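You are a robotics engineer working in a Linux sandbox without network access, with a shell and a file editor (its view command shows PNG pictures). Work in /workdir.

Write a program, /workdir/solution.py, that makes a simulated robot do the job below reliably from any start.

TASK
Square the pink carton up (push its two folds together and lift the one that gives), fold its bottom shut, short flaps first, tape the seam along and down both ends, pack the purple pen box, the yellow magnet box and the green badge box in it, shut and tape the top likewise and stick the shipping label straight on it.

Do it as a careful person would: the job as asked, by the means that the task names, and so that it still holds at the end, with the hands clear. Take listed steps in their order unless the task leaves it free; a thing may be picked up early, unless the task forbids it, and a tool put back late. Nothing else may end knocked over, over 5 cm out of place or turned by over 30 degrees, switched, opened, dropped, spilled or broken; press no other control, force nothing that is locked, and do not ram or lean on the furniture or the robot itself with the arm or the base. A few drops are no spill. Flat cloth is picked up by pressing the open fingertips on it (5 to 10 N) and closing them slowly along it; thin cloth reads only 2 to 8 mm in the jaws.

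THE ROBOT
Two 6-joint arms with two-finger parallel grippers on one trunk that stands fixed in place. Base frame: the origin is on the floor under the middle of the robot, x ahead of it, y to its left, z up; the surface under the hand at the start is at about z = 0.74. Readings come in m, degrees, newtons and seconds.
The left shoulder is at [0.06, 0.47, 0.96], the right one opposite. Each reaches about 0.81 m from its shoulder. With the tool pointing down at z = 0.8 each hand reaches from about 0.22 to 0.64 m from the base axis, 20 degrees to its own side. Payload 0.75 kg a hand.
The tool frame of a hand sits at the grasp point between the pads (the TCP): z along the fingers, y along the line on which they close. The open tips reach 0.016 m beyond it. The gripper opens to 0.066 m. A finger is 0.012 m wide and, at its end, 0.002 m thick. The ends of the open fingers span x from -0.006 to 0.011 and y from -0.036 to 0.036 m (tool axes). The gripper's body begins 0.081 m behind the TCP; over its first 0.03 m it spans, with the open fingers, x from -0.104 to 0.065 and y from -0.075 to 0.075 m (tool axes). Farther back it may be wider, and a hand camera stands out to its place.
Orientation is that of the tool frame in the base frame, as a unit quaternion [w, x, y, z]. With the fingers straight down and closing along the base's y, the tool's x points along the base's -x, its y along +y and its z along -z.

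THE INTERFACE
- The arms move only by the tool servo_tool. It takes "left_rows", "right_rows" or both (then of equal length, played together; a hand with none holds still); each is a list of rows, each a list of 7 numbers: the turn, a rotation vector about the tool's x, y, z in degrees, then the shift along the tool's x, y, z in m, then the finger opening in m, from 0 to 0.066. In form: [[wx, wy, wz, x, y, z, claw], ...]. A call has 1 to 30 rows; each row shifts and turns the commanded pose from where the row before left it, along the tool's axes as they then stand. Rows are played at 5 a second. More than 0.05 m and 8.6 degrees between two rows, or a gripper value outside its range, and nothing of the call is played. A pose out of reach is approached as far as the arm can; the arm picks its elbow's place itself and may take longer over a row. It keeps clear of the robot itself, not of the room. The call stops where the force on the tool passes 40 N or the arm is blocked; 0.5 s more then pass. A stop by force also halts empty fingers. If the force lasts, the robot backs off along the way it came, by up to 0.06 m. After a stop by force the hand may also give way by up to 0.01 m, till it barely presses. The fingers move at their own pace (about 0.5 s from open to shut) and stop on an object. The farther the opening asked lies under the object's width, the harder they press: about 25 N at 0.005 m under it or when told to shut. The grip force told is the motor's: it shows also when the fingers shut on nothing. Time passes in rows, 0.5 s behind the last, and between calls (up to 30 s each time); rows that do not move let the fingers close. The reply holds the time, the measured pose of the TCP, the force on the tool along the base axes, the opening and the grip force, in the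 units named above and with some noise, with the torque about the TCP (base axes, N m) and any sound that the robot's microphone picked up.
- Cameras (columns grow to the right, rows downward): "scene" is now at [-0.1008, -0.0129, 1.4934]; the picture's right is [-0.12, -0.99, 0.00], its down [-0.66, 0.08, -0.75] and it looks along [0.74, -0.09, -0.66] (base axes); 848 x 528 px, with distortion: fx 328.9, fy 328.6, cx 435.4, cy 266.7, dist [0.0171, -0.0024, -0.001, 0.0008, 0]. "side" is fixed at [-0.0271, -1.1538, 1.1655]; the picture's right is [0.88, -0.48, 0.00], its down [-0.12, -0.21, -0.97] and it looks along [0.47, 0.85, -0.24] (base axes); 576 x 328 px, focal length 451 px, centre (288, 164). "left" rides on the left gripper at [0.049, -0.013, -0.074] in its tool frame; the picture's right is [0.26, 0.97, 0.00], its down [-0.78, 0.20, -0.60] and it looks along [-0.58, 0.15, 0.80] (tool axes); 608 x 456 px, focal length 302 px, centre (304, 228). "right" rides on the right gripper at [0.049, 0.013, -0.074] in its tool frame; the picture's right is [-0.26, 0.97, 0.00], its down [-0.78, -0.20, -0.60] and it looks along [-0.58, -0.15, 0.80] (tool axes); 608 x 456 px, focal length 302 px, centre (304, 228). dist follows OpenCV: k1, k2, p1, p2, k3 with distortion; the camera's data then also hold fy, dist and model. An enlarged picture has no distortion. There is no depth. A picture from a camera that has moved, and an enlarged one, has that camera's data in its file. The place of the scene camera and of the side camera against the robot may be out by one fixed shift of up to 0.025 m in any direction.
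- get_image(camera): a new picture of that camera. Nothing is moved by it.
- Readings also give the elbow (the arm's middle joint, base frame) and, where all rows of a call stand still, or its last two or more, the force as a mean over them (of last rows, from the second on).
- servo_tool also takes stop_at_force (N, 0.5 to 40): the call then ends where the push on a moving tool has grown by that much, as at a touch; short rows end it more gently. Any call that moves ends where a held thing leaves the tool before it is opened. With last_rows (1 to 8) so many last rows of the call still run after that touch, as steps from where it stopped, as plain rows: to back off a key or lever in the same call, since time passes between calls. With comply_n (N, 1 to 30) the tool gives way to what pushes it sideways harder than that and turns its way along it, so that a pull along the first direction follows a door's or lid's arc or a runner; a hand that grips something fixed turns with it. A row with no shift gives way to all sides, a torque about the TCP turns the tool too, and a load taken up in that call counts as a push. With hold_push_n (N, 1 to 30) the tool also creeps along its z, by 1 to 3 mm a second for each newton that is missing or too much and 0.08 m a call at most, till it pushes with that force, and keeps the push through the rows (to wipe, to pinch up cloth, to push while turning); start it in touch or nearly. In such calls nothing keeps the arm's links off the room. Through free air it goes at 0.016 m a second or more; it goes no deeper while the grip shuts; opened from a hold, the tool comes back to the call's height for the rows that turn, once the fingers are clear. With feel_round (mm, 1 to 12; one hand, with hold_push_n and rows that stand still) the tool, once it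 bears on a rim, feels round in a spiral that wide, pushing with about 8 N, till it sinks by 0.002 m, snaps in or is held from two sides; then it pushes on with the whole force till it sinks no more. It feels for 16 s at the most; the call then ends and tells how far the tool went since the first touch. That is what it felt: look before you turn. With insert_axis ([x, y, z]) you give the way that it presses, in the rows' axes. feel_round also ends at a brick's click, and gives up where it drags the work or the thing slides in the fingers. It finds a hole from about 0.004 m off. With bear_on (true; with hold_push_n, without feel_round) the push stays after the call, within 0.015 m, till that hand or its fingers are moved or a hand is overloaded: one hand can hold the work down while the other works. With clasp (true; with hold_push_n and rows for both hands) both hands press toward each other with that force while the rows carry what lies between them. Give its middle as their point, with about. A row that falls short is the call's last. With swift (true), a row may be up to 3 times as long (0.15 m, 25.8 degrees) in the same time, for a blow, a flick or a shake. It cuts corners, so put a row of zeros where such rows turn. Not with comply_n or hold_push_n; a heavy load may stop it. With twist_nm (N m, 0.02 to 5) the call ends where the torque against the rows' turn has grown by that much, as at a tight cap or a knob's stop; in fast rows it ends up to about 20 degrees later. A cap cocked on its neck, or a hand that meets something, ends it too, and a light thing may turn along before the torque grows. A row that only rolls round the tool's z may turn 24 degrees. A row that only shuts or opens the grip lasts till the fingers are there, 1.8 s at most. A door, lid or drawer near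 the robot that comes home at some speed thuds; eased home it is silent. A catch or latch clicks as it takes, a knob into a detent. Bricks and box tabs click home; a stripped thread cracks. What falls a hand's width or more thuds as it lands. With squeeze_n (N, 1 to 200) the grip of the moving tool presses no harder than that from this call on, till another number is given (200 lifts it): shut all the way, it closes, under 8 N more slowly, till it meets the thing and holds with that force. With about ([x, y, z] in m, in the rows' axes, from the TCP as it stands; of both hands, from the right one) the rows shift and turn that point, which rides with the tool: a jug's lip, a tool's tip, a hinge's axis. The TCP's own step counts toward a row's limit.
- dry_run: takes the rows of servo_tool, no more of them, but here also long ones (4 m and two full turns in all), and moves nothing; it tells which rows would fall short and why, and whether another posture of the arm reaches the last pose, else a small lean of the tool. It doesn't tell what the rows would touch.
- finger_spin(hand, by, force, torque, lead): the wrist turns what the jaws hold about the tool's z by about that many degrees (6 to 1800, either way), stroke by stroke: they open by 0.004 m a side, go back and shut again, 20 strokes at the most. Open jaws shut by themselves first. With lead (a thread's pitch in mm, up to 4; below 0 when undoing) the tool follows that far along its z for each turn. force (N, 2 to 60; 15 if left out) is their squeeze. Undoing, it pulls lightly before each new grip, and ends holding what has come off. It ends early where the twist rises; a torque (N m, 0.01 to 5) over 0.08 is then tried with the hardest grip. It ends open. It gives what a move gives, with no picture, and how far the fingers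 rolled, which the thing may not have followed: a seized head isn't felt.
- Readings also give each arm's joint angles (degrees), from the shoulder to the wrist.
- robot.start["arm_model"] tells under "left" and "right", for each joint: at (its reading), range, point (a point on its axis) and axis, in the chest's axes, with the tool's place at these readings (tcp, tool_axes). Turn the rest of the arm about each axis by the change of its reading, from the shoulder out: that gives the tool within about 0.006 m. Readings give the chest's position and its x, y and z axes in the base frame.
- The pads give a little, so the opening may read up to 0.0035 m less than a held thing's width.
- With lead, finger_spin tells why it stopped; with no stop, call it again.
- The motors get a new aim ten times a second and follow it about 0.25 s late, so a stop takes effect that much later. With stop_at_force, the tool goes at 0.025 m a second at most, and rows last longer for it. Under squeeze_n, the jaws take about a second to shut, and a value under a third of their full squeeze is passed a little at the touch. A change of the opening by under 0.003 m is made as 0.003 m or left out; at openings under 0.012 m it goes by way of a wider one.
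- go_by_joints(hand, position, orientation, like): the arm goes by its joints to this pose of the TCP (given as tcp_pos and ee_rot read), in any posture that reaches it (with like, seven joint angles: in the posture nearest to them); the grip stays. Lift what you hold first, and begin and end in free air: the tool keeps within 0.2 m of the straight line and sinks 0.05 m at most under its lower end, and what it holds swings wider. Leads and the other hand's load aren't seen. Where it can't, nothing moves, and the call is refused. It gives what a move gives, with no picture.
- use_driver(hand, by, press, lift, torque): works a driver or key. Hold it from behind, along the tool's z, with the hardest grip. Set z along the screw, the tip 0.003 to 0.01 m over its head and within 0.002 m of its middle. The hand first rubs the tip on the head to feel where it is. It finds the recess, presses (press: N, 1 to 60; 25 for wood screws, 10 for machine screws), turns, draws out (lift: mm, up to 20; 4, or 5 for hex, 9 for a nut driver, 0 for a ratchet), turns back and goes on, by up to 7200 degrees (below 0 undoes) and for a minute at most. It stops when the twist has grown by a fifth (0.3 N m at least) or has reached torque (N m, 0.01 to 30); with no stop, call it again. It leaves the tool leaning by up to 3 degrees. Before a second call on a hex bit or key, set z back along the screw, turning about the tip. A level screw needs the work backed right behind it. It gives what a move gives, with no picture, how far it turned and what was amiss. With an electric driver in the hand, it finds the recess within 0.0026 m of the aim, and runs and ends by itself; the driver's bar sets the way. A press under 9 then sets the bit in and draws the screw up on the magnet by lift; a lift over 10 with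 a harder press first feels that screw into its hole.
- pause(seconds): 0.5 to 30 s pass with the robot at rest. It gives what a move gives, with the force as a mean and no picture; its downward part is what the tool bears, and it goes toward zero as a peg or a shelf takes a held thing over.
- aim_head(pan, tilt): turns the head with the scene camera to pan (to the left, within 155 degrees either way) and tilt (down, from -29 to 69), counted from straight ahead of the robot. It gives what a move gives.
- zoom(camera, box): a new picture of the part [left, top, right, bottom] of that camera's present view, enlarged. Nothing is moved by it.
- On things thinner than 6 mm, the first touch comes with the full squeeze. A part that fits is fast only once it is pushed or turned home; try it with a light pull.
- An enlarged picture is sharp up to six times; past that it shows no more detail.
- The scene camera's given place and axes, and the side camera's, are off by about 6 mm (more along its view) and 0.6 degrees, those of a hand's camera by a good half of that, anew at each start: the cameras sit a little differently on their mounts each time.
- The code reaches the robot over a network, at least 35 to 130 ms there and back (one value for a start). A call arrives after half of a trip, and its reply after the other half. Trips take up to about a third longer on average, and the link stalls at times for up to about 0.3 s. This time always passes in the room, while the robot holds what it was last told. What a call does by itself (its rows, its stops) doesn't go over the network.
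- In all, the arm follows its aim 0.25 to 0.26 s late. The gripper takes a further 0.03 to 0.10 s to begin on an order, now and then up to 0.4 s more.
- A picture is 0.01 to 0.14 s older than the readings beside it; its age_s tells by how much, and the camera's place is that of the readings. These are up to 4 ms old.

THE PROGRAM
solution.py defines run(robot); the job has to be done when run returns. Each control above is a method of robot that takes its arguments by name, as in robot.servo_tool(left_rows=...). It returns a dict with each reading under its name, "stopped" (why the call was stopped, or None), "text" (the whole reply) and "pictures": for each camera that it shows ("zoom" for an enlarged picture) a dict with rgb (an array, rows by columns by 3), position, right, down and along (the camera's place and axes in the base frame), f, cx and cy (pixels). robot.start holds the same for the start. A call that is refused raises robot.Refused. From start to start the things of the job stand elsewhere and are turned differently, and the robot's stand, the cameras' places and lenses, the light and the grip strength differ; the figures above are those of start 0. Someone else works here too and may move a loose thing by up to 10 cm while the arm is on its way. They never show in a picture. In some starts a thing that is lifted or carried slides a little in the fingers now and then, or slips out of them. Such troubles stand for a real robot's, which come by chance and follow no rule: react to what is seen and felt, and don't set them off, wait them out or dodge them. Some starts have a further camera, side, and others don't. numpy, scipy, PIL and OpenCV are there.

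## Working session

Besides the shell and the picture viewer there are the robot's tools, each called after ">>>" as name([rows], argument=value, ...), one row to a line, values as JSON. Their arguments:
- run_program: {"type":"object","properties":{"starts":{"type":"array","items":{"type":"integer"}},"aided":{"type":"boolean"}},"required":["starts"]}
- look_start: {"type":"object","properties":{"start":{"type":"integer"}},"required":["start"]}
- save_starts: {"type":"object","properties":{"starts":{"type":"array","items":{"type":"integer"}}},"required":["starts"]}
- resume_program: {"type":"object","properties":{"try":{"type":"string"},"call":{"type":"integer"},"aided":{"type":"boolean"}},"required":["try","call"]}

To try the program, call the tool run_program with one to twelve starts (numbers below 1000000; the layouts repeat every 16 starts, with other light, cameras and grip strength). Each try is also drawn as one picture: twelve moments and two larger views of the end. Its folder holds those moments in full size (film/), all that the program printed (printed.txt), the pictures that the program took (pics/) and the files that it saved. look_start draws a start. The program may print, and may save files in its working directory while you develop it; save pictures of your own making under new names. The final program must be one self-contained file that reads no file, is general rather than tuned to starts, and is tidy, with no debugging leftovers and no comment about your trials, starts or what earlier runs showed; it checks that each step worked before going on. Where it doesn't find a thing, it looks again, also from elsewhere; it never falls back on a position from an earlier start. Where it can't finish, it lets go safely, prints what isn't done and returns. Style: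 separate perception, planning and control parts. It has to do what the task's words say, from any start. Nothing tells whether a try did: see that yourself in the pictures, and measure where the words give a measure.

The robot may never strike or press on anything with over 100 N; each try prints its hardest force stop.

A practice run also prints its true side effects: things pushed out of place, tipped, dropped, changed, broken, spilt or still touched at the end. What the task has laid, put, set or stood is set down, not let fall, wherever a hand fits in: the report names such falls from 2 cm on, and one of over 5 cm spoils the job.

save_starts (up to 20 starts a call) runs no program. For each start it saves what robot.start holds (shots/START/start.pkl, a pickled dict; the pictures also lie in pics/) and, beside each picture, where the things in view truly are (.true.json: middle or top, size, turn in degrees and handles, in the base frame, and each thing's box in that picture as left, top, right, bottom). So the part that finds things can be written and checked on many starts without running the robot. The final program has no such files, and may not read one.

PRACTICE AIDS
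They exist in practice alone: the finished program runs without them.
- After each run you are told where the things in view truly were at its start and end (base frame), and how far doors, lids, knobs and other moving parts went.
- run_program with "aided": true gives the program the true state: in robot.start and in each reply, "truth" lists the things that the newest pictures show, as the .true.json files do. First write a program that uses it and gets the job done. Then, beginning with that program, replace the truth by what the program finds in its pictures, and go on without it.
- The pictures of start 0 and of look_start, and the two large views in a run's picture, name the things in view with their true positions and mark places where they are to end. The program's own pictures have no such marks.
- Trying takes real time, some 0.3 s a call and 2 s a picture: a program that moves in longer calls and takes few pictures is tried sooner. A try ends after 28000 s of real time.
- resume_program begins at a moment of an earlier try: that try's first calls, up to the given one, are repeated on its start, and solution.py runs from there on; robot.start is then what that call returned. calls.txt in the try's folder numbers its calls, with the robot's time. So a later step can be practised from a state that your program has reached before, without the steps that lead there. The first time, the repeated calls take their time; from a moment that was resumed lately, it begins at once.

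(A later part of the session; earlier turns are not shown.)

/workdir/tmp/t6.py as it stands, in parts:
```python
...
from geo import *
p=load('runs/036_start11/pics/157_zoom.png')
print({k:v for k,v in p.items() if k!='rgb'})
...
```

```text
truly, at the start (base frame, m): pink carton middle [0.484, -0.111, 0.742], turned -94.0 degrees; purple pen box middle [0.449, 0.227, 0.755], turned 104.0 degrees; pink carton inside top [0.44, -0.108, 0.828], turned -94.0 degrees; yellow magnet box middle [0.347, 0.117, 0.756], turned 147.0 degrees; green badge box middle [0.484, 0.087, 0.758], turned -165.0 degrees; shipping label middle [0.653, 0.113, 0.815], turned -112.0 degrees; pink carton left bottom flap middle [0.397, -0.069, 0.749], turned to 0.0 degrees (shut 90.0, open 0.0); pink carton front bottom flap middle [0.39, -0.104, 0.742], turned to 0.0 degrees (shut 90.0, open 0.0); pink carton left wall middle [0.486, -0.076, 0.749], turned to 2.0 degrees (shut 90.0, open 0.0); pink carton back bottom flap middle [0.379, -0.274, 0.752], turned to 0.0 degrees (shut 90.0, open 0.0); pink carton back wall middle [0.473, -0.28, 0.752], turned to 178.0 degrees (shut 90.0, open 0.0); pink carton left top flap middle [0.576, -0.082, 0.749], turned to 0.0 degrees (shut 90.0, open 0.0); pink carton front top flap middle [0.578, -0.117, 0.742], turned to 0.0 degrees (shut 90.0, open 0.0); pink carton back top flap middle [0.566, -0.286, 0.752], turned to 0.0 degrees (shut 90.0, open 0.0)
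truly, at the end (base frame, m): pink carton middle [0.369, -0.19, 0.792], turned 155.0 degrees; purple pen box middle [0.353, -0.134, 0.762], turned 155.0 degrees; pink carton inside top [0.405, -0.111, 0.748], turned 155.0 degrees; yellow magnet box middle [0.364, -0.055, 0.763], turned 155.0 degrees; green badge box middle [0.438, -0.088, 0.764], turned 155.0 degrees; shipping label middle [0.384, -0.151, 0.845], turned -115.0 degrees; teal tape gun middle [0.499, -0.512, 0.769], turned 9.0 degrees; pink carton front top flap middle [0.387, -0.151, 0.843], turned to 90.3 degrees (shut 90.0, open 0.0); pink carton left top flap middle [0.474, -0.144, 0.834], turned to 96.6 degrees (shut 90.0, open 0.0)
truly, parts that move: pink carton left bottom flap turns from 90 (shut) to 0 (open) degrees: 0 at the start, -0.2 to 149.8 on the way, 89.7 at the end; pink carton front bottom flap turns from 90 (shut) to 0 (open) degrees: 0 at the start, -37.3 to 90.4 on the way, 90 at the end; pink carton left wall turns from 90 (shut) to 0 (open) degrees: 2 at the start, 2 to 135 on the way, 87.8 at the end; pink carton back bottom flap turns from 90 (shut) to 0 (open) degrees: 0 at the start, -40.3 to 90.4 on the way, 90 at the end; pink carton back wall turns from 90 (shut) to 0 (open) degrees: 178 at the start, 45 to 178 on the way, 92.2 at the end; pink carton left top flap turns from 90 (shut) to 0 (open) degrees: 0 at the start, -0.1 to 158.2 on the way, 96.6 at the end; pink carton front top flap turns from 90 (shut) to 0 (open) degrees: 0 at the start, -42.5 to 90.4 on the way, 90.3 at the end; pink carton back top flap turns from 90 (shut) to 0 (open) degrees: 0 at the start, -45.1 to 90.3 on the way, 90.2 at the end
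The carton is packed, taped and labelled.

start 129: the program ran to its end; ended at 952 s after 543 calls; force stops 0; side effects: none; picture: runs/148_start129/film.png
truly, at the start (base frame, m): pink carton middle [0.478, -0.124, 0.742], turned -86.0 degrees; purple pen box middle [0.491, 0.112, 0.755], turned 60.0 degrees; pink carton inside top [0.434, -0.128, 0.828], turned -86.0 degrees; yellow magnet box middle [0.359, 0.086, 0.756], turned -30.0 degrees; green badge box middle [0.531, 0.241, 0.758], turned -95.0 degrees; shipping label middle [0.6, 0.12, 0.815], turned -90.0 degrees; pink carton left bottom flap middle [0.386, -0.096, 0.749], turned to 0.0 degrees (shut 90.0, open 0.0); pink carton front bottom flap middle [0.384, -0.131, 0.742], turned to 0.0 degrees (shut 90.0, open 0.0); pink carton left wall middle [0.475, -0.089, 0.749], turned to 2.0 degrees (shut 90.0, open 0.0); pink carton back bottom flap middle [0.397, -0.301, 0.752], turned to 0.0 degrees (shut 90.0, open 0.0); label feeder middle [0.626, 0.12, 0.777], turned -90.0 degrees; pink carton right bottom flap middle [0.404, -0.336, 0.745], turned to -0.0 degrees (shut 90.0, open 0.0); pink carton back wall middle [0.491, -0.294, 0.752], turned to 178.0 degrees (shut 90.0, open 0.0); pink carton left top flap middle [0.565, -0.082, 0.749], turned to 0.0 degrees (shut 90.0, open 0.0); pink carton front top flap middle [0.572, -0.117, 0.742], turned to 0.0 degrees (shut 90.0, open 0.0)
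truly, at the end (base frame, m): pink carton middle [0.384, -0.195, 0.792], turned 157.0 degrees; purple pen box middle [0.367, -0.141, 0.762], turned -22.0 degrees; pink carton inside top [0.418, -0.116, 0.748], turned 157.0 degrees; yellow magnet box middle [0.38, -0.061, 0.763], turned -24.0 degrees; green badge box middle [0.447, -0.089, 0.764], turned -24.0 degrees; shipping label middle [0.397, -0.15, 0.845], turned -113.0 degrees; teal tape gun middle [0.497, -0.508, 0.769], turned 9.0 degrees; pink carton front top flap middle [0.401, -0.156, 0.843], turned to 90.2 degrees (shut 90.0, open 0.0); pink carton left top flap middle [0.488, -0.147, 0.834], turned to 96.9 degrees (shut 90.0, open 0.0)
truly, parts that move: pink carton left bottom flap turns from 90 (shut) to 0 (open) degrees: 0 at the start, 0 to 143.3 on the way, 89.7 at the end; pink carton front bottom flap turns from 90 (shut) to 0 (open) degrees: 0 at the start, -37.9 to 90.3 on the way, 90 at the end; pink carton left wall turns from 90 (shut) to 0 (open) degrees: 2 at the start, 2 to 135 on the way, 88.1 at the end; pink carton back bottom flap turns from 90 (shut) to 0 (open) degrees: 0 at the start, -36 to 90.4 on the way, 90 at the end; pink carton right bottom flap turns from 90 (shut) to 0 (open) degrees: -0 at the start, -0 to 159.3 on the way, 89.7 at the end; pink carton back wall turns from 90 (shut) to 0 (open) degrees: 178 at the start, 45 to 178 on the way, 91.9 at the end; pink carton left top flap turns from 90 (shut) to 0 (open) degrees: 0 at the start, 0 to 158.7 on the way, 96.9 at the end; pink carton front top flap turns from 90 (shut) to 0 (open) degrees: 0 at the start, -41.7 to 90.5 on the way, 90.2 at the end
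Setback: stopped in row 9 (left hand): the held thing left the tool; the commanded pose is now the measured one
The carton is packed, taped and labelled.

start 130: the program ran to its end; ended at 966 s after 548 calls; force stops 0; side effects: none; picture: runs/148_start130/film.png
truly, at the start (base frame, m): pink carton middle [0.447, -0.128, 0.742], turned -69.0 degrees; purple pen box middle [0.521, 0.229, 0.755], turned 178.0 degrees; pink carton inside top [0.405, -0.144, 0.828], turned -69.0 degrees; yellow magnet box middle [0.361, 0.128, 0.756], turned 84.0 degrees; green badge box middle [0.489, 0.113, 0.758], turned -65.0 degrees; shipping label middle [0.627, 0.129, 0.815], turned -97.0 degrees; pink carton left bottom flap middle [0.35, -0.127, 0.749], turned to 0.0 degrees (shut 90.0, open 0.0); pink carton front bottom flap middle [0.359, -0.161, 0.742], turned to 0.0 degrees (shut 90.0, open 0.0); pink carton left wall middle [0.434, -0.095, 0.749], turned to 2.0 degrees (shut 90.0, open 0.0); label feeder middle [0.653, 0.126, 0.777], turned -97.0 degrees; pink carton back bottom flap middle [0.42, -0.32, 0.752], turned to 0.0 degrees (shut 90.0, open 0.0); pink carton left top flap middle [0.518, -0.063, 0.749], turned to 0.0 degrees (shut 90.0, open 0.0); pink carton back wall middle [0.507, -0.287, 0.752], turned to 178.0 degrees (shut 90.0, open 0.0); pink carton right bottom flap middle [0.436, -0.352, 0.745], turned to -0.0 degrees (shut 90.0, open 0.0); pink carton front top flap middle [0.534, -0.094, 0.742], turned to 0.0 degrees (shut 90.0, open 0.0); pink carton back top flap middle [0.595, -0.253, 0.752], turned to 0.0 degrees (shut 90.0, open 0.0)
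truly, at the end (base frame, m): pink carton middle [0.391, -0.188, 0.792], turned 159.0 degrees; purple pen box middle [0.371, -0.133, 0.762], turned 159.0 degrees; pink carton inside top [0.423, -0.107, 0.748], turned 159.0 degrees; yellow magnet box middle [0.377, -0.056, 0.763], turned 158.0 degrees; green badge box middle [0.452, -0.082, 0.764], turned -21.0 degrees; shipping label middle [0.404, -0.145, 0.845], turned -112.0 degrees; teal tape gun middle [0.502, -0.509, 0.769], turned 8.0 degrees; pink carton front top flap middle [0.407, -0.148, 0.843], turned to 90.2 degrees (shut 90.0, open 0.0); pink carton left top flap middle [0.493, -0.136, 0.835], turned to 94.9 degrees (shut 90.0, open 0.0)
truly, parts that move: pink carton left bottom flap turns from 90 (shut) to 0 (open) degrees: 0 at the start, 0 to 145.7 on the way, 89.7 at the end; pink carton front bottom flap turns from 90 (shut) to 0 (open) degrees: 0 at the start, -39 to 90.3 on the way, 90 at the end; pink carton left wall turns from 90 (shut) to 0 (open) degrees: 2 at the start, 2 to 135 on the way, 87.7 at the end; pink carton back bottom flap turns from 90 (shut) to 0 (open) degrees: 0 at the start, -41.1 to 90.4 on the way, 90 at the end; pink carton left top flap turns from 90 (shut) to 0 (open) degrees: 0 at the start, 0 to 155.7 on the way, 94.9 at the end; pink carton back wall turns from 90 (shut) to 0 (open) degrees: 178 at the start, 45 to 178 on the way, 92.3 at the end; pink carton right bottom flap turns from 90 (shut) to 0 (open) degrees: -0 at the start, -0 to 158.1 on the way, 89.7 at the end; pink carton front top flap turns from 90 (shut) to 0 (open) degrees: 0 at the start, -41.2 to 90.4 on the way, 90.2 at the end
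The carton is packed, taped and labelled.

start 131: the program ran to its end; ended at 2014 s after 1036 calls; force stops 0; side effects: none; picture: runs/148_start131/film.png
truly, at the start (base frame, m): pink carton middle [0.503, -0.128, 0.742], turned -87.0 degrees; purple pen box middle [0.416, 0.164, 0.755], turned -177.0 degrees; pink carton inside top [0.458, -0.13, 0.828], turned -87.0 degrees; yellow magnet box middle [0.366, 0.046, 0.756], turned -11.0 degrees; green badge box middle [0.477, 0.062, 0.758], turned -46.0 degrees; shipping label middle [0.653, 0.085, 0.815], turned -119.0 degrees; pink carton back bottom flap middle [0.417, -0.302, 0.752], turned to 0.0 degrees (shut 90.0, open 0.0); pink carton front bottom flap middle [0.409, -0.132, 0.742], turned to 0.0 degrees (shut 90.0, open 0.0); pink carton left bottom flap middle [0.411, -0.097, 0.749], turned to 0.0 degrees (shut 90.0, open 0.0); pink carton back wall middle [0.511, -0.297, 0.752], turned to 178.0 degrees (shut 90.0, open 0.0); pink carton left wall middle [0.501, -0.093, 0.749], turned to 2.0 degrees (shut 90.0, open 0.0); pink carton back top flap middle [0.605, -0.293, 0.752], turned to 0.0 degrees (shut 90.0, open 0.0); pink carton front top flap middle [0.597, -0.123, 0.742], turned to 0.0 degrees (shut 90.0, open 0.0); pink carton left top flap middle [0.591, -0.088, 0.749], turned to 0.0 degrees (shut 90.0, open 0.0); teal tape gun middle [0.494, -0.516, 0.769], turned 10.0 degrees
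truly, at the end (base frame, m): pink carton middle [0.369, -0.162, 0.792], turned 154.0 degrees; purple pen box middle [0.357, -0.103, 0.762], turned 152.0 degrees; pink carton inside top [0.407, -0.084, 0.748], turned 154.0 degrees; yellow magnet box middle [0.367, -0.026, 0.763], turned -27.0 degrees; green badge box middle [0.439, -0.059, 0.764], turned -27.0 degrees; shipping label middle [0.653, 0.085, 0.815], turned -119.0 degrees; teal tape gun middle [0.488, -0.506, 0.769], turned 7.0 degrees; pink carton front top flap middle [0.384, -0.132, 0.871], turned to 50.4 degrees (shut 90.0, open 0.0)
truly, parts that move: pink carton back bottom flap turns from 90 (shut) to 0 (open) degrees: 0 at the start, -42.6 to 90.4 on the way, 90 at the end; pink carton front bottom flap turns from 90 (shut) to 0 (open) degrees: 0 at the start, -36.8 to 90.3 on the way, 90 at the end; pink carton left bottom flap turns from 90 (shut) to 0 (open) degrees: 0 at the start, 0 to 149.2 on the way, 89.7 at the end; pink carton back wall turns from 90 (shut) to 0 (open) degrees: 178 at the start, 45 to 178 on the way, 92.3 at the end; pink carton left wall turns from 90 (shut) to 0 (open) degrees: 2 at the start, 2 to 135 on the way, 87.7 at the end; pink carton back top flap turns from 90 (shut) to 0 (open) degrees: 0 at the start, -45.2 to 90.3 on the way, 53.2 at the end; pink carton front top flap turns from 90 (shut) to 0 (open) degrees: 0 at the start, -44.4 to 90.4 on the way, 50.4 at the end; pink carton left top flap turns from 90 (shut) to 0 (open) degrees: 0 at the start, -0.1 to 158.7 on the way, 96.4 at the end
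Setback: stopped in row 3 (left hand): the held thing left the tool; the commanded pose is now the measured one
Setback: the purple box has moved
Setback: the tape has torn
Setback: the tape has torn
Setback: the tape has torn
Setback: the tape has torn
Setback: the tape has torn
Setback: the tape has torn
Setback: the tape has torn
Setback: the tape has torn
Setback: the tape has torn
Setback: the tape has torn
Setback: the tape has torn
Stopped: the seam is not taped. Not done: shut and tape its top; stick the label on; put the tape gun back.

start 132: the program ran to its end; ended at 1124 s after 635 calls; force stops 0; side effects: none; picture: runs/148_start132/film.png
truly, at the start (base frame, m): pink carton middle [0.41, -0.113, 0.742], turned -78.0 degrees; purple pen box middle [0.503, 0.227, 0.755], turned -177.0 degrees; pink carton inside top [0.366, -0.122, 0.828], turned -78.0 degrees; yellow magnet box middle [0.338, 0.079, 0.756], turned 107.0 degrees; green badge box middle [0.449, 0.088, 0.758], turned -108.0 degrees; shipping label middle [0.609, 0.097, 0.815], turned -92.0 degrees; pink carton front bottom flap middle [0.318, -0.132, 0.742], turned to 0.0 degrees (shut 90.0, open 0.0); pink carton back bottom flap middle [0.352, -0.298, 0.752], turned to 0.0 degrees (shut 90.0, open 0.0); pink carton left bottom flap middle [0.315, -0.097, 0.749], turned to 0.0 degrees (shut 90.0, open 0.0); pink carton back wall middle [0.444, -0.279, 0.752], turned to 178.0 degrees (shut 90.0, open 0.0); pink carton left wall middle [0.403, -0.078, 0.749], turned to 2.0 degrees (shut 90.0, open 0.0); pink carton right bottom flap middle [0.363, -0.332, 0.745], turned to -0.0 degrees (shut 90.0, open 0.0); pink carton right wall middle [0.451, -0.314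, 0.745], turned to 2.0 degrees (shut 90.0, open 0.0); pink carton front top flap middle [0.502, -0.094, 0.742], turned to 0.0 degrees (shut 90.0, open 0.0); pink carton left top flap middle [0.491, -0.06, 0.749], turned to 0.0 degrees (shut 90.0, open 0.0); pink carton back top flap middle [0.536, -0.26, 0.752], turned to 0.0 degrees (shut 90.0, open 0.0)
truly, at the end (base frame, m): pink carton middle [0.355, -0.178, 0.792], turned 156.0 degrees; purple pen box middle [0.338, -0.123, 0.762], turned 156.0 degrees; pink carton inside top [0.391, -0.099, 0.748], turned 156.0 degrees; yellow magnet box middle [0.351, -0.043, 0.763], turned 158.0 degrees; green badge box middle [0.424, -0.074, 0.764], turned -24.0 degrees; shipping label middle [0.37, -0.131, 0.845], turned -114.0 degrees; teal tape gun middle [0.488, -0.511, 0.769], turned 11.0 degrees; pink carton front top flap middle [0.373, -0.139, 0.843], turned to 90.2 degrees (shut 90.0, open 0.0); pink carton left top flap middle [0.459, -0.131, 0.835], turned to 95.8 degrees (shut 90.0, open 0.0)
truly, parts that move: pink carton front bottom flap turns from 90 (shut) to 0 (open) degrees: 0 at the start, -39.3 to 90.3 on the way, 90 at the end; pink carton back bottom flap turns from 90 (shut) to 0 (open) degrees: 0 at the start, -40.7 to 90.4 on the way, 90 at the end; pink carton left bottom flap turns from 90 (shut) to 0 (open) degrees: 0 at the start, 0 to 144.9 on the way, 89.7 at the end; pink carton back wall turns from 90 (shut) to 0 (open) degrees: 178 at the start, 45 to 178 on the way, 92.3 at the end; pink carton left wall turns from 90 (shut) to 0 (open) degrees: 2 at the start, 2 to 135 on the way, 87.7 at the end; pink carton right bottom flap turns from 90 (shut) to 0 (open) degrees: -0 at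 the start, -0 to 158.5 on the way, 89.7 at the end; pink carton right wall turns from 90 (shut) to 0 (open) degrees: 2 at the start, 2 to 135 on the way, 87.7 at the end; pink carton front top flap turns from 90 (shut) to 0 (open) degrees: 0 at the start, -44.1 to 90.4 on the way, 90.2 at the end
Setback: the left arm does not reach [0.582 0.347 0.982]
Setback: the left arm does not reach [0.581 0.343 0.982]
Setback: the tape gun has slid in the fingers
The carton is packed, taped and labelled.
```

```bash
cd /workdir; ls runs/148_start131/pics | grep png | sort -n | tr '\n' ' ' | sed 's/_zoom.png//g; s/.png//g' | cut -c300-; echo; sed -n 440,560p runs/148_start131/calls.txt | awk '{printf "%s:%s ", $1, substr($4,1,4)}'
```

```text
292 299 306 345 346 351_right 353 354 355 356 372 373 374 390 391 392 406 407 408 414 424 425 426 427 433 442 443 444 445 452 461 462 463 464 465 466 467 480 491 492 504 513 517 523 524 527 535 554 555 556 557 558 566 570 577 578 580 588 607 608 609 610 611 619 624 630 631 633 641 660 661 662 663 664 675 684 688 694 695 697 705 724 725 726 727 728 736 741 747 748 750 758 777 778 779 780 781 789 793 799 800 802 811 829 830 831 832 833 845 853 857 863 864 866 874 893 894 895 896 897 905 909 915 916 919 927 945 946 947 948 949 957 962 968 969 971 979 997 998 999 1000 1001 1010 1014 1020 1021 1023 1031 1049 1050 1051 1052 1053 1062 1066 1072 1073 1075 1083 1102 1103 1104 

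440:zoom 441:zoom 442:go_b 443:go_b 444:serv 445:serv 446:serv 447:serv 448:serv 449:serv 450:serv 451:go_b 452:go_b 453:zoom 454:go_b 455:go_b 456:serv 457:serv 458:serv 459:serv 460:serv 461:zoom 462:serv 463:serv 464:paus 465:zoom 466:serv 467:serv 468:serv 469:serv 470:go_b 471:zoom 472:zoom 473:go_b 474:zoom 475:serv 476:serv 477:serv 478:serv 479:serv 480:serv 481:serv 482:zoom 483:serv 484:serv 485:serv 486:serv 487:serv 488:serv 489:serv 490:go_b 491:serv 492:serv 493:serv 494:serv 495:serv 496:serv 497:go_b 498:go_b 499:go_b 500:zoom 501:zoom 502:zoom 503:zoom 504:zoom 505:go_b 506:go_b 507:serv 508:serv 509:serv 510:serv 511:serv 512:zoom 513:serv 514:serv 515:paus 516:zoom 517:serv 518:serv 519:serv 520:serv 521:go_b 522:zoom 523:zoom 524:go_b 525:zoom 526:serv 527:serv 528:serv 529:serv 530:serv 531:serv 532:serv 533:zoom 534:serv 535:serv 536:serv 537:serv 538:serv 539:serv 540:serv 541:go_b 542:serv 543:serv 544:serv 545:serv 546:serv 547:serv 548:go_b 549:go_b 550:go_b 551:zoom 552:zoom 553:zoom 554:zoom 555:zoom 556:go_b 557:go_b 558:serv 559:serv 560:serv 
```

```bash
cd /workdir; ls; ls runs | tail -15; cmp solution.py old/solution_148.py && echo same; wc -l dev/*.py
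```

```text
dev
old
pics
runs
shots
solution.py
start0
tmp
146_start116
147_start15
147_start8
148_start121
148_start122
148_start123
148_start124
148_start125
148_start126
148_start127
148_start128
148_start129
148_start130
148_start131
148_start132
same
   108 dev/bot.py
    32 dev/build.py
    30 dev/cam.py
    25 dev/cart.py
   307 dev/core.py
    96 dev/geo.py
    22 dev/gunx.py
   789 dev/job.py
    46 dev/kin.py
    38 dev/lab.py
   585 dev/plan.py
    90 dev/run.py
    14 dev/sheet.py
    15 dev/tp.py
   482 dev/vision.py
  2679 total
```

```bash
cd /workdir; cat runs/148_start131/printed.txt | head -50; grep -n "def " dev/job.py
```

```text
Setback: stopped in row 3 (left hand): the held thing left the tool; the commanded pose is now the measured one
Setback: the purple box has moved
Setback: the tape has torn
Setback: the tape has torn
Setback: the tape has torn
Setback: the tape has torn
Setback: the tape has torn
Setback: the tape has torn
Setback: the tape has torn
Setback: the tape has torn
Setback: the tape has torn
Setback: the tape has torn
Setback: the tape has torn
Stopped: the seam is not taped. Not done: shut and tape its top; stick the label on; put the tape gun back.
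8:def see(*tags): pass  # dev
9:def part(plans, first, last=None):
16:    def enter(self, **plans):
26:    def home(self, *hands):
31:    def bear(self, *hands):
43:    def withdraw(self, hand, wider=0.016):
58:def hand_look(hands, eyes, hand, plan):
70:    def __init__(self, hands, eyes):
77:    def views(self):
85:    def look(self):
90:    def is_in_place(self):
98:    def fetch(self, carton):
120:    def held(self):
123:    def take(self, carton):
142:    def sight(self):
151:    def roll(self, *stances, twist=0.0, **how):
159:    def takes(self, *stances, **how):
165:    def shift_track(self, by):
169:    def pried(self):
173:    def press_end(self, end, stance, tries):
181:    def dab_far_end(self, z, tries):
188:    def up_far_end(self):
209:    def land(self, u, aside=0.0, force=6):
217:    def land_again(self, u):
220:    def bear(self):
224:    def along_top(self, *stops):
230:    def down_near_end(self):
252:    def put_back(self):
275:    def __init__(self, robot):
280:    def steps(self):
286:    def achieve(self, check, act, trouble, tries=4):
299:    def withdraw(self):
305:    def survey(self):
318:    def calibrate(self):
334:    def calibrate_roll(self, hand):
344:    def obstacles(self, name):
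348:    def free_grip(self, name, pitch):
367:    def pick(self, name, pitch, then=()):
385:    def set_down(self, spot, height, pitch, roll):
395:    def clear_table(self):
397:        def in_the_way():
400:        def is_clear():
404:        def park():
413:    def drag(self, flat, goal):
421:    def pop(self, flat):
427:        def beside(off, above, left_push=(0, 0, 0), right_push=(0, 0, 0)):
431:        def press(tilt, force, more):
448:    def take_corner(self, flat, angle):
458:    def open_out(self, flat, first):
478:    def square(self):
481:        def is_square():
486:        def push_and_lift():
501:    def stand_up(self):
506:        def stands():
510:        def swing():
532:    def look(self, **flaps):
537:    def side_place(self, height):
540:    def bring(self, goal, spread=False):
544:        def carry():
562:        def slide():
576:    def long_flaps_in(self):
579:    def shut_short_flaps(self):
593:    def shut_long_flaps(self):
622:    def tape(self):
637:    def tidy_gun(self):
640:    def seal(self):
642:        def is_sealed():
652:        def shut_and_tape():
667:    def turn_over(self):
670:        def is_turned():
674:        def clasp_and_turn():
695:    def pack(self, name):
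698:        def is_packed():
705:        def put_in():
727:    def stick_label(self):
730:        def is_stuck():
737:        def smooth(spot, meanwhile=lambda: None):
750:        def let_go(opened, back, up):
756:        def peel_and_lay():
779:def run(robot):
```

```bash
cd /workdir; sed -n 1,400p dev/job.py
```

```text
from vision import *

# ------------------------------------------------------- control of the job

HOME = {hand: Way(np.array([0.33, 0.47 * s, 1.09]), leaning(X, 12), OPEN, np.zeros(3)) for hand, s in HANDS.items()}


def see(*tags): pass  # dev
def part(plans, first, last=None):
    return {hand: ways[first:last] for hand, ways in plans.items()}


class Hands(Arms):
    """The moves that every step uses."""

    def enter(self, **plans):
        """Bring hands through free air to the first of their ways, in the posture that suits them all."""
        ways = {hand: in_a_row(plan) for hand, plan in plans.items()}
        for hand, w in ways.items():
            posture = best_posture(hand, w)[0]
            require(posture is not None, f'the {hand} arm does not reach its work')
            self.jump(hand, w[0].p, w[0].R, posture)
        self.move(**{hand: w[0] for hand, w in ways.items()})
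        self.settle(*ways)

    def home(self, *hands):
        for hand in hands:
            self[hand].contact, self[hand].load = Z * TIP, []
            self.jump(hand, HOME[hand].p, HOME[hand].R, [0, 0, 90, 0, 70, 0])

    def bear(self, *hands):
        """Shift the hands' ways along their push to where they meet the work, so that the push is as planned."""
        arms = [self[hand] for hand in hands]
        before = arms[0].way.p
        for _ in range(3):
            past = np.clip(np.mean([arm.miss @ unit(arm.way.push) for arm in arms]), -0.012, 0.012)
            print('   bear', hands, round(past * 1000))  # dev
            if abs(past) < 0.002:
                break
            self.move(**{arm.hand: Way(arm.way.p + unit(arm.way.push) * past) for arm in arms}, speed=0.05)
        return arms[0].way.p - before

    def withdraw(self, hand, wider=0.016):
        """From wherever it is: let go, draw back and up, and go home."""
        arm = self[hand]
        arm.contact, arm.load = Z * TIP, []
        for back in (0.04, 0.02, 0):
            try:
                arm.replan()
                if arm.p[2] < 1.05:
                    self.fingers(hand, min(OPEN, arm.gap + wider))
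                    self.move(**{hand: plan_retreat(hand, arm.q, back)}, speed=0.1)
                return self.home(hand)
            except Trouble as trouble:
                print(f'While the {hand} hand drew back: {trouble}')


def hand_look(hands, eyes, hand, plan):
    hands.enter(**{hand: plan})
    view = eyes.hand_view(hand)
    hands.home(hand)
    return view


class TapeGun:
    """Takes the tape gun in the right hand, runs it over the carton and lays it back."""

    POSTURE = [-11, 10, 105, -170, -60, -10]

    def __init__(self, hands, eyes):
        self.hands, self.eyes, self.arm = hands, eyes, hands['right']
        self.place = None
        self.place = self.look()
        self.hold = self.track = self.level = self.firm = self.gap = None
        self.taken = False

    def views(self):
        """Its place, the table round that, and from the right hand what the carton hides."""
        if self.place:
            yield self.eyes.view(self.place.at(*GUN_MASS), 0.15)
        yield from (self.eyes.view(np.array([0.58, -0.35, TABLE]), 0.3, pan) for pan in (0, -25))
        for x, y in ((0.7, -0.2), (0.7, -0.42), (0.68, 0.05), (0.5, -0.3)):
            yield hand_look(self.hands, self.eyes, 'right', plan_gun_look(np.array([x, y, TABLE])))

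    def look(self):
        roller, self.axes = first_found('tape gun', find_lying_gun, self.views())
        self.lying = Place(roller, heading(self.axes[:, 0]))
        return self.lying

    def is_in_place(self):
        """Where someone else has shifted the gun, that is its place from then on."""
        lying, on_plate = self.look(), self.axes[2, 2] > 0
        if on_plate and not self.taken and not lying.near(self.place, 0.03, 45) and lying.near(self.place, 0.15, 45):
            self.place = self.place._replace(middle=lying.middle)
        self.taken = not (on_plate and lying.near(self.place, 0.03, 9))
        return not self.taken

    def fetch(self, carton):
        """Bring a gun that has fallen back toward its place; held lightly, it hangs and can be laid on its plate."""
        hands = self.hands
        down, carry, lay = plan = choose_gun_fetch(self.lying.middle, self.axes, self.place, carton)
        hands.fingers('right', OPEN)
        hands.enter(right=plan)
        hands.move(right=down[1])
        hands.settle('right')
        hands.move(right=down[2], speed=0.05)
        if down[2].grip is None:
            hands.fingers('right', SHUT, 12)
            require(self.arm.gap > 0.003, 'the fingers have missed the tape gun')
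        see('gun fetched', 'right')  # dev
        hands.move(right=carry, speed=0.1)
        see('gun hangs', 'right')  # dev
        if lay:
            hands.fingers('right', SHUT)
            hands.move(right=lay, speed=0.08)
        see('gun laid', 'right')  # dev
        hands.withdraw('right', OPEN)

    @property
    def held(self):
        return self.hold is not None and 0.015 < self.arm.gap < 0.036

    def take(self, carton):
        require(self.is_in_place(), 'the tape gun is out of its place')
        hands, lying = self.hands, self.lying
        down, up = plan_gun_lift(lying)
        hands.jump('right', down[0].p, down[0].R, self.POSTURE)
        require(self.look().near(lying, 0.008, 3), 'the tape gun has moved')
        hands.move(right=down[:2])
        hands.settle('right')
        hands.move(right=down[2], speed=0.05)
        hands.fingers('right', SHUT)
        see('gun gripped', 'right')  # dev
        self.hold, self.track, self.level, self.taken = FRESH_HOLD, carton, carton.middle[2], True
        require(self.held, 'the fingers have missed the tape gun')
        self.firm = float(np.clip((self.arm.reading['right_finger_force'] - 20) / 8, 0, 1))
        hands.move(right=up[:-1], speed=0.1, turn=25, rest=0)
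        self.arm.contact, self.arm.load = self.hold.roller, [(self.hold.roller + self.hold.axes @ GUN_MASS, -Z * GUN_WEIGHT)]
        hands.move(right=up[-1:] + plan_gun_approach(carton, self.hold))
        self.gap = self.arm.gap

    def sight(self):
        """See how the gun sits in the fingers."""
        arm = self.arm
        view = self.eyes.view(arm.p - Z * 0.06, 0.16)
        hold = find_held_gun(view, self.track, self.hold, arm.p, arm.R, arm.way.push)
        require(hold is not None, 'the tape gun does not show where it should')
        self.hold = hold
        require(np.all(np.abs(hold.slid) < [0.022, 0.01, 0.012]), 'the tape gun has slid in the fingers')

    def roll(self, *stances, twist=0.0, **how):
        """Take the gun through stances along its track, the hand twisted round the handle; gives what was heard."""
        hold = self.hold.twisted(twist)
        self.hands.sounds, self.arm.contact = '', hold.roller
        self.hands.move(right=[plan_tape(self.track, hold, *stance) for stance in stances], **{'speed': 0.035, **how})
        see('gun rolled', self, stances[-1], twist)  # dev
        return self.hands.sounds

    def takes(self, *stances, **how):
        """Whether the tape is heard to unroll on the way."""
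        heard = self.roll(*stances, **how)
        require('snap' not in heard, 'the tape has torn')
        return 'rip' in heard

    def shift_track(self, by):
        self.track = self.track._replace(middle=self.track.middle + by)

    @property
    def pried(self):
        """Degrees by which the gun has turned in a weak grip, prying the fingers apart."""
        return float(np.clip((self.arm.gap - self.gap - 0.0003) * GUN_PRY, 0, 25))

    def press_end(self, end, stance, tries):
        """Press the roller on the far (1) or the near (-1) end, each time harder and twisting the hand on; gives whether the tape takes."""
        for k in range(tries):
            self.shift_track(-self.track.u * end * 0.004 * (k > 0))
            if self.takes(stance, twist=end * (self.pried + min(self.pried, 3)) * (k > 0), speed=0.03, rest=2):
                return True
        return False

    def dab_far_end(self, z, tries):
        """The roller sinks below z as it is pressed on, and the more so in a weak grip."""
        self.sight()
        self.roll((0.156, z, -32))
        self.hands.settle('right')
        return self.takes((0.142, z, -33)) or self.press_end(1, (0.136, z, -33, -4.8, 1.5), tries)

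    def up_far_end(self):
        """Begin the strip low on the far end, press it on again higher up, and take it round the edge."""
        track, low = self.track._replace(middle=self.track.at(0 if self.level > UPRIGHT else 0.005)), -0.024 - 0.01 * self.firm
        self.track = track._replace(middle=track.at(0, -0.005))
        self.roll((0.162, low, -15), speed=0.08)
        dabs = int(self.dab_far_end(low, 2))
        for below, z in ((low, low + 0.022), (low + 0.022, low + 0.03)):
            if dabs < 2:
                self.roll((0.15, below, -30), (0.156, z, -20))
                dabs += self.dab_far_end(z, 2 if dabs else 3)
        require(dabs, 'the tape does not take on the far end')
        self.track = track
        self.takes((0.142, -0.012, -30), (0.139, 0.01, -14), (0.134, 0.03, -5), speed=0.03)
        for _ in range(3):
            taken = self.land(0.102)
            if self.arm.miss @ (self.track.u - Z) < 0.011:
                break
            self.shift_track(-self.track.u * 0.01)
        if not taken:
            self.land_again(0.102)

    def land(self, u, aside=0.0, force=6):
        """Lift the roller, aim it and set it on the seam; steered under load, the gun would swing in the fingers."""
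        tilt = top_tilt(u)
        taken = self.takes((u + 0.008, 0.028, tilt - 6, -0.5, 0, aside))
        self.sight()
        return self.takes((u + 0.006, 0.028, tilt - 5, -0.5, 0, aside), (u, 0.014, tilt - 2, -0.5, 1, aside),
                          (u, 0.012, tilt, -0.5, force, aside), speed=0.03) or taken

    def land_again(self, u):
        self.shift_track(self.track.a * next((aside for aside in (0, -0.01, 0.01, 0) if self.land(u, aside, 8)), 0))

    def bear(self):
        self.shift_track(self.hands.bear('right'))
        require(self.track.middle[2] > self.level - 0.024, 'the roller is not on the top')

    def along_top(self, *stops):
        for u in stops:
            self.bear()
            if not self.takes((u, 0.012, top_tilt(u), 0, 5 + self.firm)):
                self.land_again(u)

    def down_near_end(self):
        """Feel for the near edge, roll down the end and tip the blade onto the tape."""
        self.bear()
        for u in np.arange(-0.11, -0.2, -0.012).round(3).tolist():
            self.roll((u, 0.012, 45, 0, 5 + self.firm))
            if self.arm.miss @ (self.track.u + Z) < -0.007:
                break
        else:
            raise Trouble('the roller does not find the near edge')
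        self.shift_track(self.track.u * (u + 0.127))
        steep = 66 if self.level > UPRIGHT else 61
        self.roll((-0.137, -0.012, steep - 4), (-0.137, -0.032, steep))
        for _ in range(3):
            if self.arm.miss[2] > 0.008:
                self.shift_track(-self.track.u * 0.012)
                self.roll((-0.137, -0.032, steep))
        self.hands.move(left=Way(push=self.hands['left'].way.push - self.track.u * 2.5))
        require(self.press_end(-1, (-0.136, -0.032, steep + 1, 3.3, 1.4), 7), 'the tape does not take on the near end')
        self.roll((-0.136, -0.05, steep, 4, 1.6), twist=-self.pried, speed=0.03)
        require(any('snap' in self.roll((-0.136, -0.05, tilt, 3), twist=-self.pried, turn=12) for tilt in (48, 43, 38, 33, 28)),
                'the blade does not cut')

    def put_back(self):
        """From anywhere on its track; the left hand leaves the carton once the gun is clear of it."""
        hands = self.hands
        down, up = plan_gun_lift(self.place._replace(middle=self.place.at(-GUN_CREEP)), self.hold.slid)
        if self.arm.load:
            clear, back = plan_gun_return(self.track, self.hold._replace(axes=FRESH_HOLD.axes), self.arm.tip)
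            hands.move(right=clear, speed=0.08)
            hands.withdraw('left')
            hands.move(right=back + up[-1:])
            hands.move(right=up[-2], speed=0.05)
            self.arm.contact, self.arm.load = Z * TIP, []
            hands.move(right=up[-3::-1], speed=0.1, turn=25, rest=0)
        hands.move(right=down[2]._replace(grip=SHUT, push=-Z * 2), speed=0.1, turn=25)
        see('gun laid', 'right')  # dev
        self.hold = None
        hands.fingers('right', 0.05)
        hands.move(right=down[1::-1], speed=0.1)
        hands.home('right')


class Job:
    """The steps of the job. Each looks at how things stand, acts, and looks again."""

    def __init__(self, robot):
        self.hands = Hands(robot)
        self.eyes = Eyes(self.hands)
        self.carton, self.misses = None, 0

    def steps(self):
        return [('look round', self.survey), ('make room', self.clear_table), ('square the carton up', self.stand_up),
                ('shut and tape its bottom', self.seal), ('turn it over', self.turn_over),
                *((f'pack the {name} box', partial(self.pack, name)) for name in BOXES),
                ('shut and tape its top', self.seal), ('stick the label on', self.stick_label), ('put the tape gun back', self.tidy_gun)]

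    def achieve(self, check, act, trouble, tries=4):
        """Act till the check finds that it has worked."""
        for _ in range(tries):
            if check():
                return
            try:
                act()
            except Trouble as setback:
                print(f'Setback: {setback}')
                see('setback')  # dev
                self.withdraw()
        require(check(), trouble)

    def withdraw(self):
        for hand in ('right', 'left'):
            self.hands.withdraw(hand)

    # ---- getting ready

    def survey(self):
        eyes = self.eyes
        self.hands.home(*HANDS)
        eyes.balance()
        self.achieve(lambda: eyes.correction.any(), self.calibrate, 'the fingertips are not to be seen', 2)
        for hand in HANDS:
            self.achieve(lambda: self.hands[hand].offset[5], partial(self.calibrate_roll, hand), f'the {hand} camera does not see the carton', 3)
        eyes.decoys = find_decoys(eyes.view(*eyes.WHOLE))
        self.front = max(0.4, eyes.find("table's edge", find_table_edge) + 0.095)
        self.label = eyes.find('label', find_fed_label)
        self.gun = TapeGun(self.hands, eyes)
        print('   front', self.front, 'label', self.label, 'gun', self.gun.place)  # dev

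    def calibrate(self):
        """Show the fingertips to the head's camera, and learn how the camera and the joints truly stand."""
        hands, sightings = self.hands, []
        for hand in HANDS:
            hands.fingers(hand, SHUT)
            for way in plan_showing(hand, self.eyes.overview['position']):
                hands.jump(hand, way.p, way.R, best_posture(hand, [way])[0])
                sightings += self.eyes.sighting(hand)
            hands.home(hand)
        found = calibration(sightings)
        require(found is not None, 'the sightings of the fingertips do not agree')
        self.eyes.correction, offsets = found
        for hand, offset in offsets.items():
            hands[hand].correct(np.r_[offset[:5], 0])
        print('   calibration', len(sightings), self.eyes.correction, offsets)  # dev

    def calibrate_roll(self, hand):
        """The hand's camera sees the carton turned by as much as the last joint is off."""
        hands, eyes = self.hands, self.eyes
        _, tube, opening = eyes.find('carton', find_tube)
        self.tube = tube
        misfit, seen, _ = match_tube(hand_look(hands, eyes, hand, plan_overlook(hand, tube.middle, 0.19)), tube.middle, tube.yaw, opening, 1)
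        print('   roll offset', hand, round(misfit, 3), np.round((seen.middle - tube.middle) * 1000), round(seen.yaw - tube.yaw, 1))  # dev
        require(misfit < 0.06 and seen.near(tube, 0.05, 10) and eyes.find('carton', find_tube)[1].near(tube, 0.006, 1.5), 'the cameras do not agree')
        hands[hand].correct(np.r_[np.zeros(5), HANDS[hand] * wrap(tube.yaw - seen.yaw)])

    def obstacles(self, name):
        feeder = Place(self.label.at(0.012, 0, -FEEDER[2] / 2), self.label.yaw, FEEDER)
        return [box for other, box in self.boxes.items() if other != name] + [feeder, self.carton or self.tube]

    def free_grip(self, name, pitch):
        """A grip on a box, which is first drawn clear where the hand has no room round it; after a miss it wants more room."""
        hands, others = self.hands, self.obstacles(name)
        for drags_left in (2, 1, 0):
            grip, room = choose_box_grip(self.boxes[name], others, pitch)
            print('   room', name, self.boxes[name], round(max(room, -1) * 1000), grip and grip[1:])  # dev
            if room > 0.003 + 0.01 * self.misses or not drags_left:
                require(grip, f'the {name} box is out of reach')
                return grip
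            ways = plan_box_drag(self.boxes[name], others)
            hands.enter(left=ways)
            hands.move(left=ways[1])
            hands.settle('left')
            hands.move(left=ways[2:-1], speed=0.05)
            see('box drawn', 'left')  # dev
            hands.move(left=ways[-1])
            hands.home('left')
            self.boxes.update(self.eyes.boxes([name]))

    def pick(self, name, pitch, then=()):
        """Take a box in the left hand; gives the box's frame, and the hand's pitch and roll on it."""
        hands = self.hands
        box, pitch, roll = self.free_grip(name, pitch)
        hands.enter(left=[plan_box_grip(box, pitch, roll, above, box_opening(box)) for above in (0.09, 0, 0.09)] + list(then))
        hands.move(left=plan_box_grip(box, pitch, roll, 0.06))
        hands.settle('left')
        seen = self.eyes.find(f'{name} box', lambda view: find_box(view, name), box.middle, 0.16)
        print('   box', name, box, 'again', np.round((seen.middle - box.middle) * 1000), round(wrap(seen.yaw - box.yaw, 90)), pitch, roll)  # dev
        require(seen.near(box, 0.012, 10, 90), f'the {name} box has moved')
        self.misses += 1
        hands.move(left=plan_box_grip(box, pitch, roll, -0.002), speed=0.07)
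        hands.fingers('left', SHUT, 12)
        see('box gripped', 'left')  # dev
        require(hands['left'].gap > box.size[1] - 0.008, f'the fingers have missed the {name} box')
        self.misses = 0
        return box, pitch, roll

    def set_down(self, spot, height, pitch, roll):
        """Lift the box in the left hand to a height, and put it on the table."""
        hands = self.hands
        hands.shift('left', Z * (spot.middle[2] + height - hands['left'].tip[2]))
        hands.move(left=[plan_box_grip(spot, pitch, roll, above) for above in (height, 0.012)], turn=60)
        hands.move(left=plan_box_grip(spot, pitch, roll, -0.003), speed=0.04)
        hands.fingers('left', box_opening(spot))
        hands.shift('left', Z * 0.09)
        hands.home('left')

    def clear_table(self):
        """Move the boxes out of the left hand's way."""
        def in_the_way():
            return [name for name, box in self.boxes.items() if outline(box)[:, 1].min() < 0.21]

        def is_clear():
```

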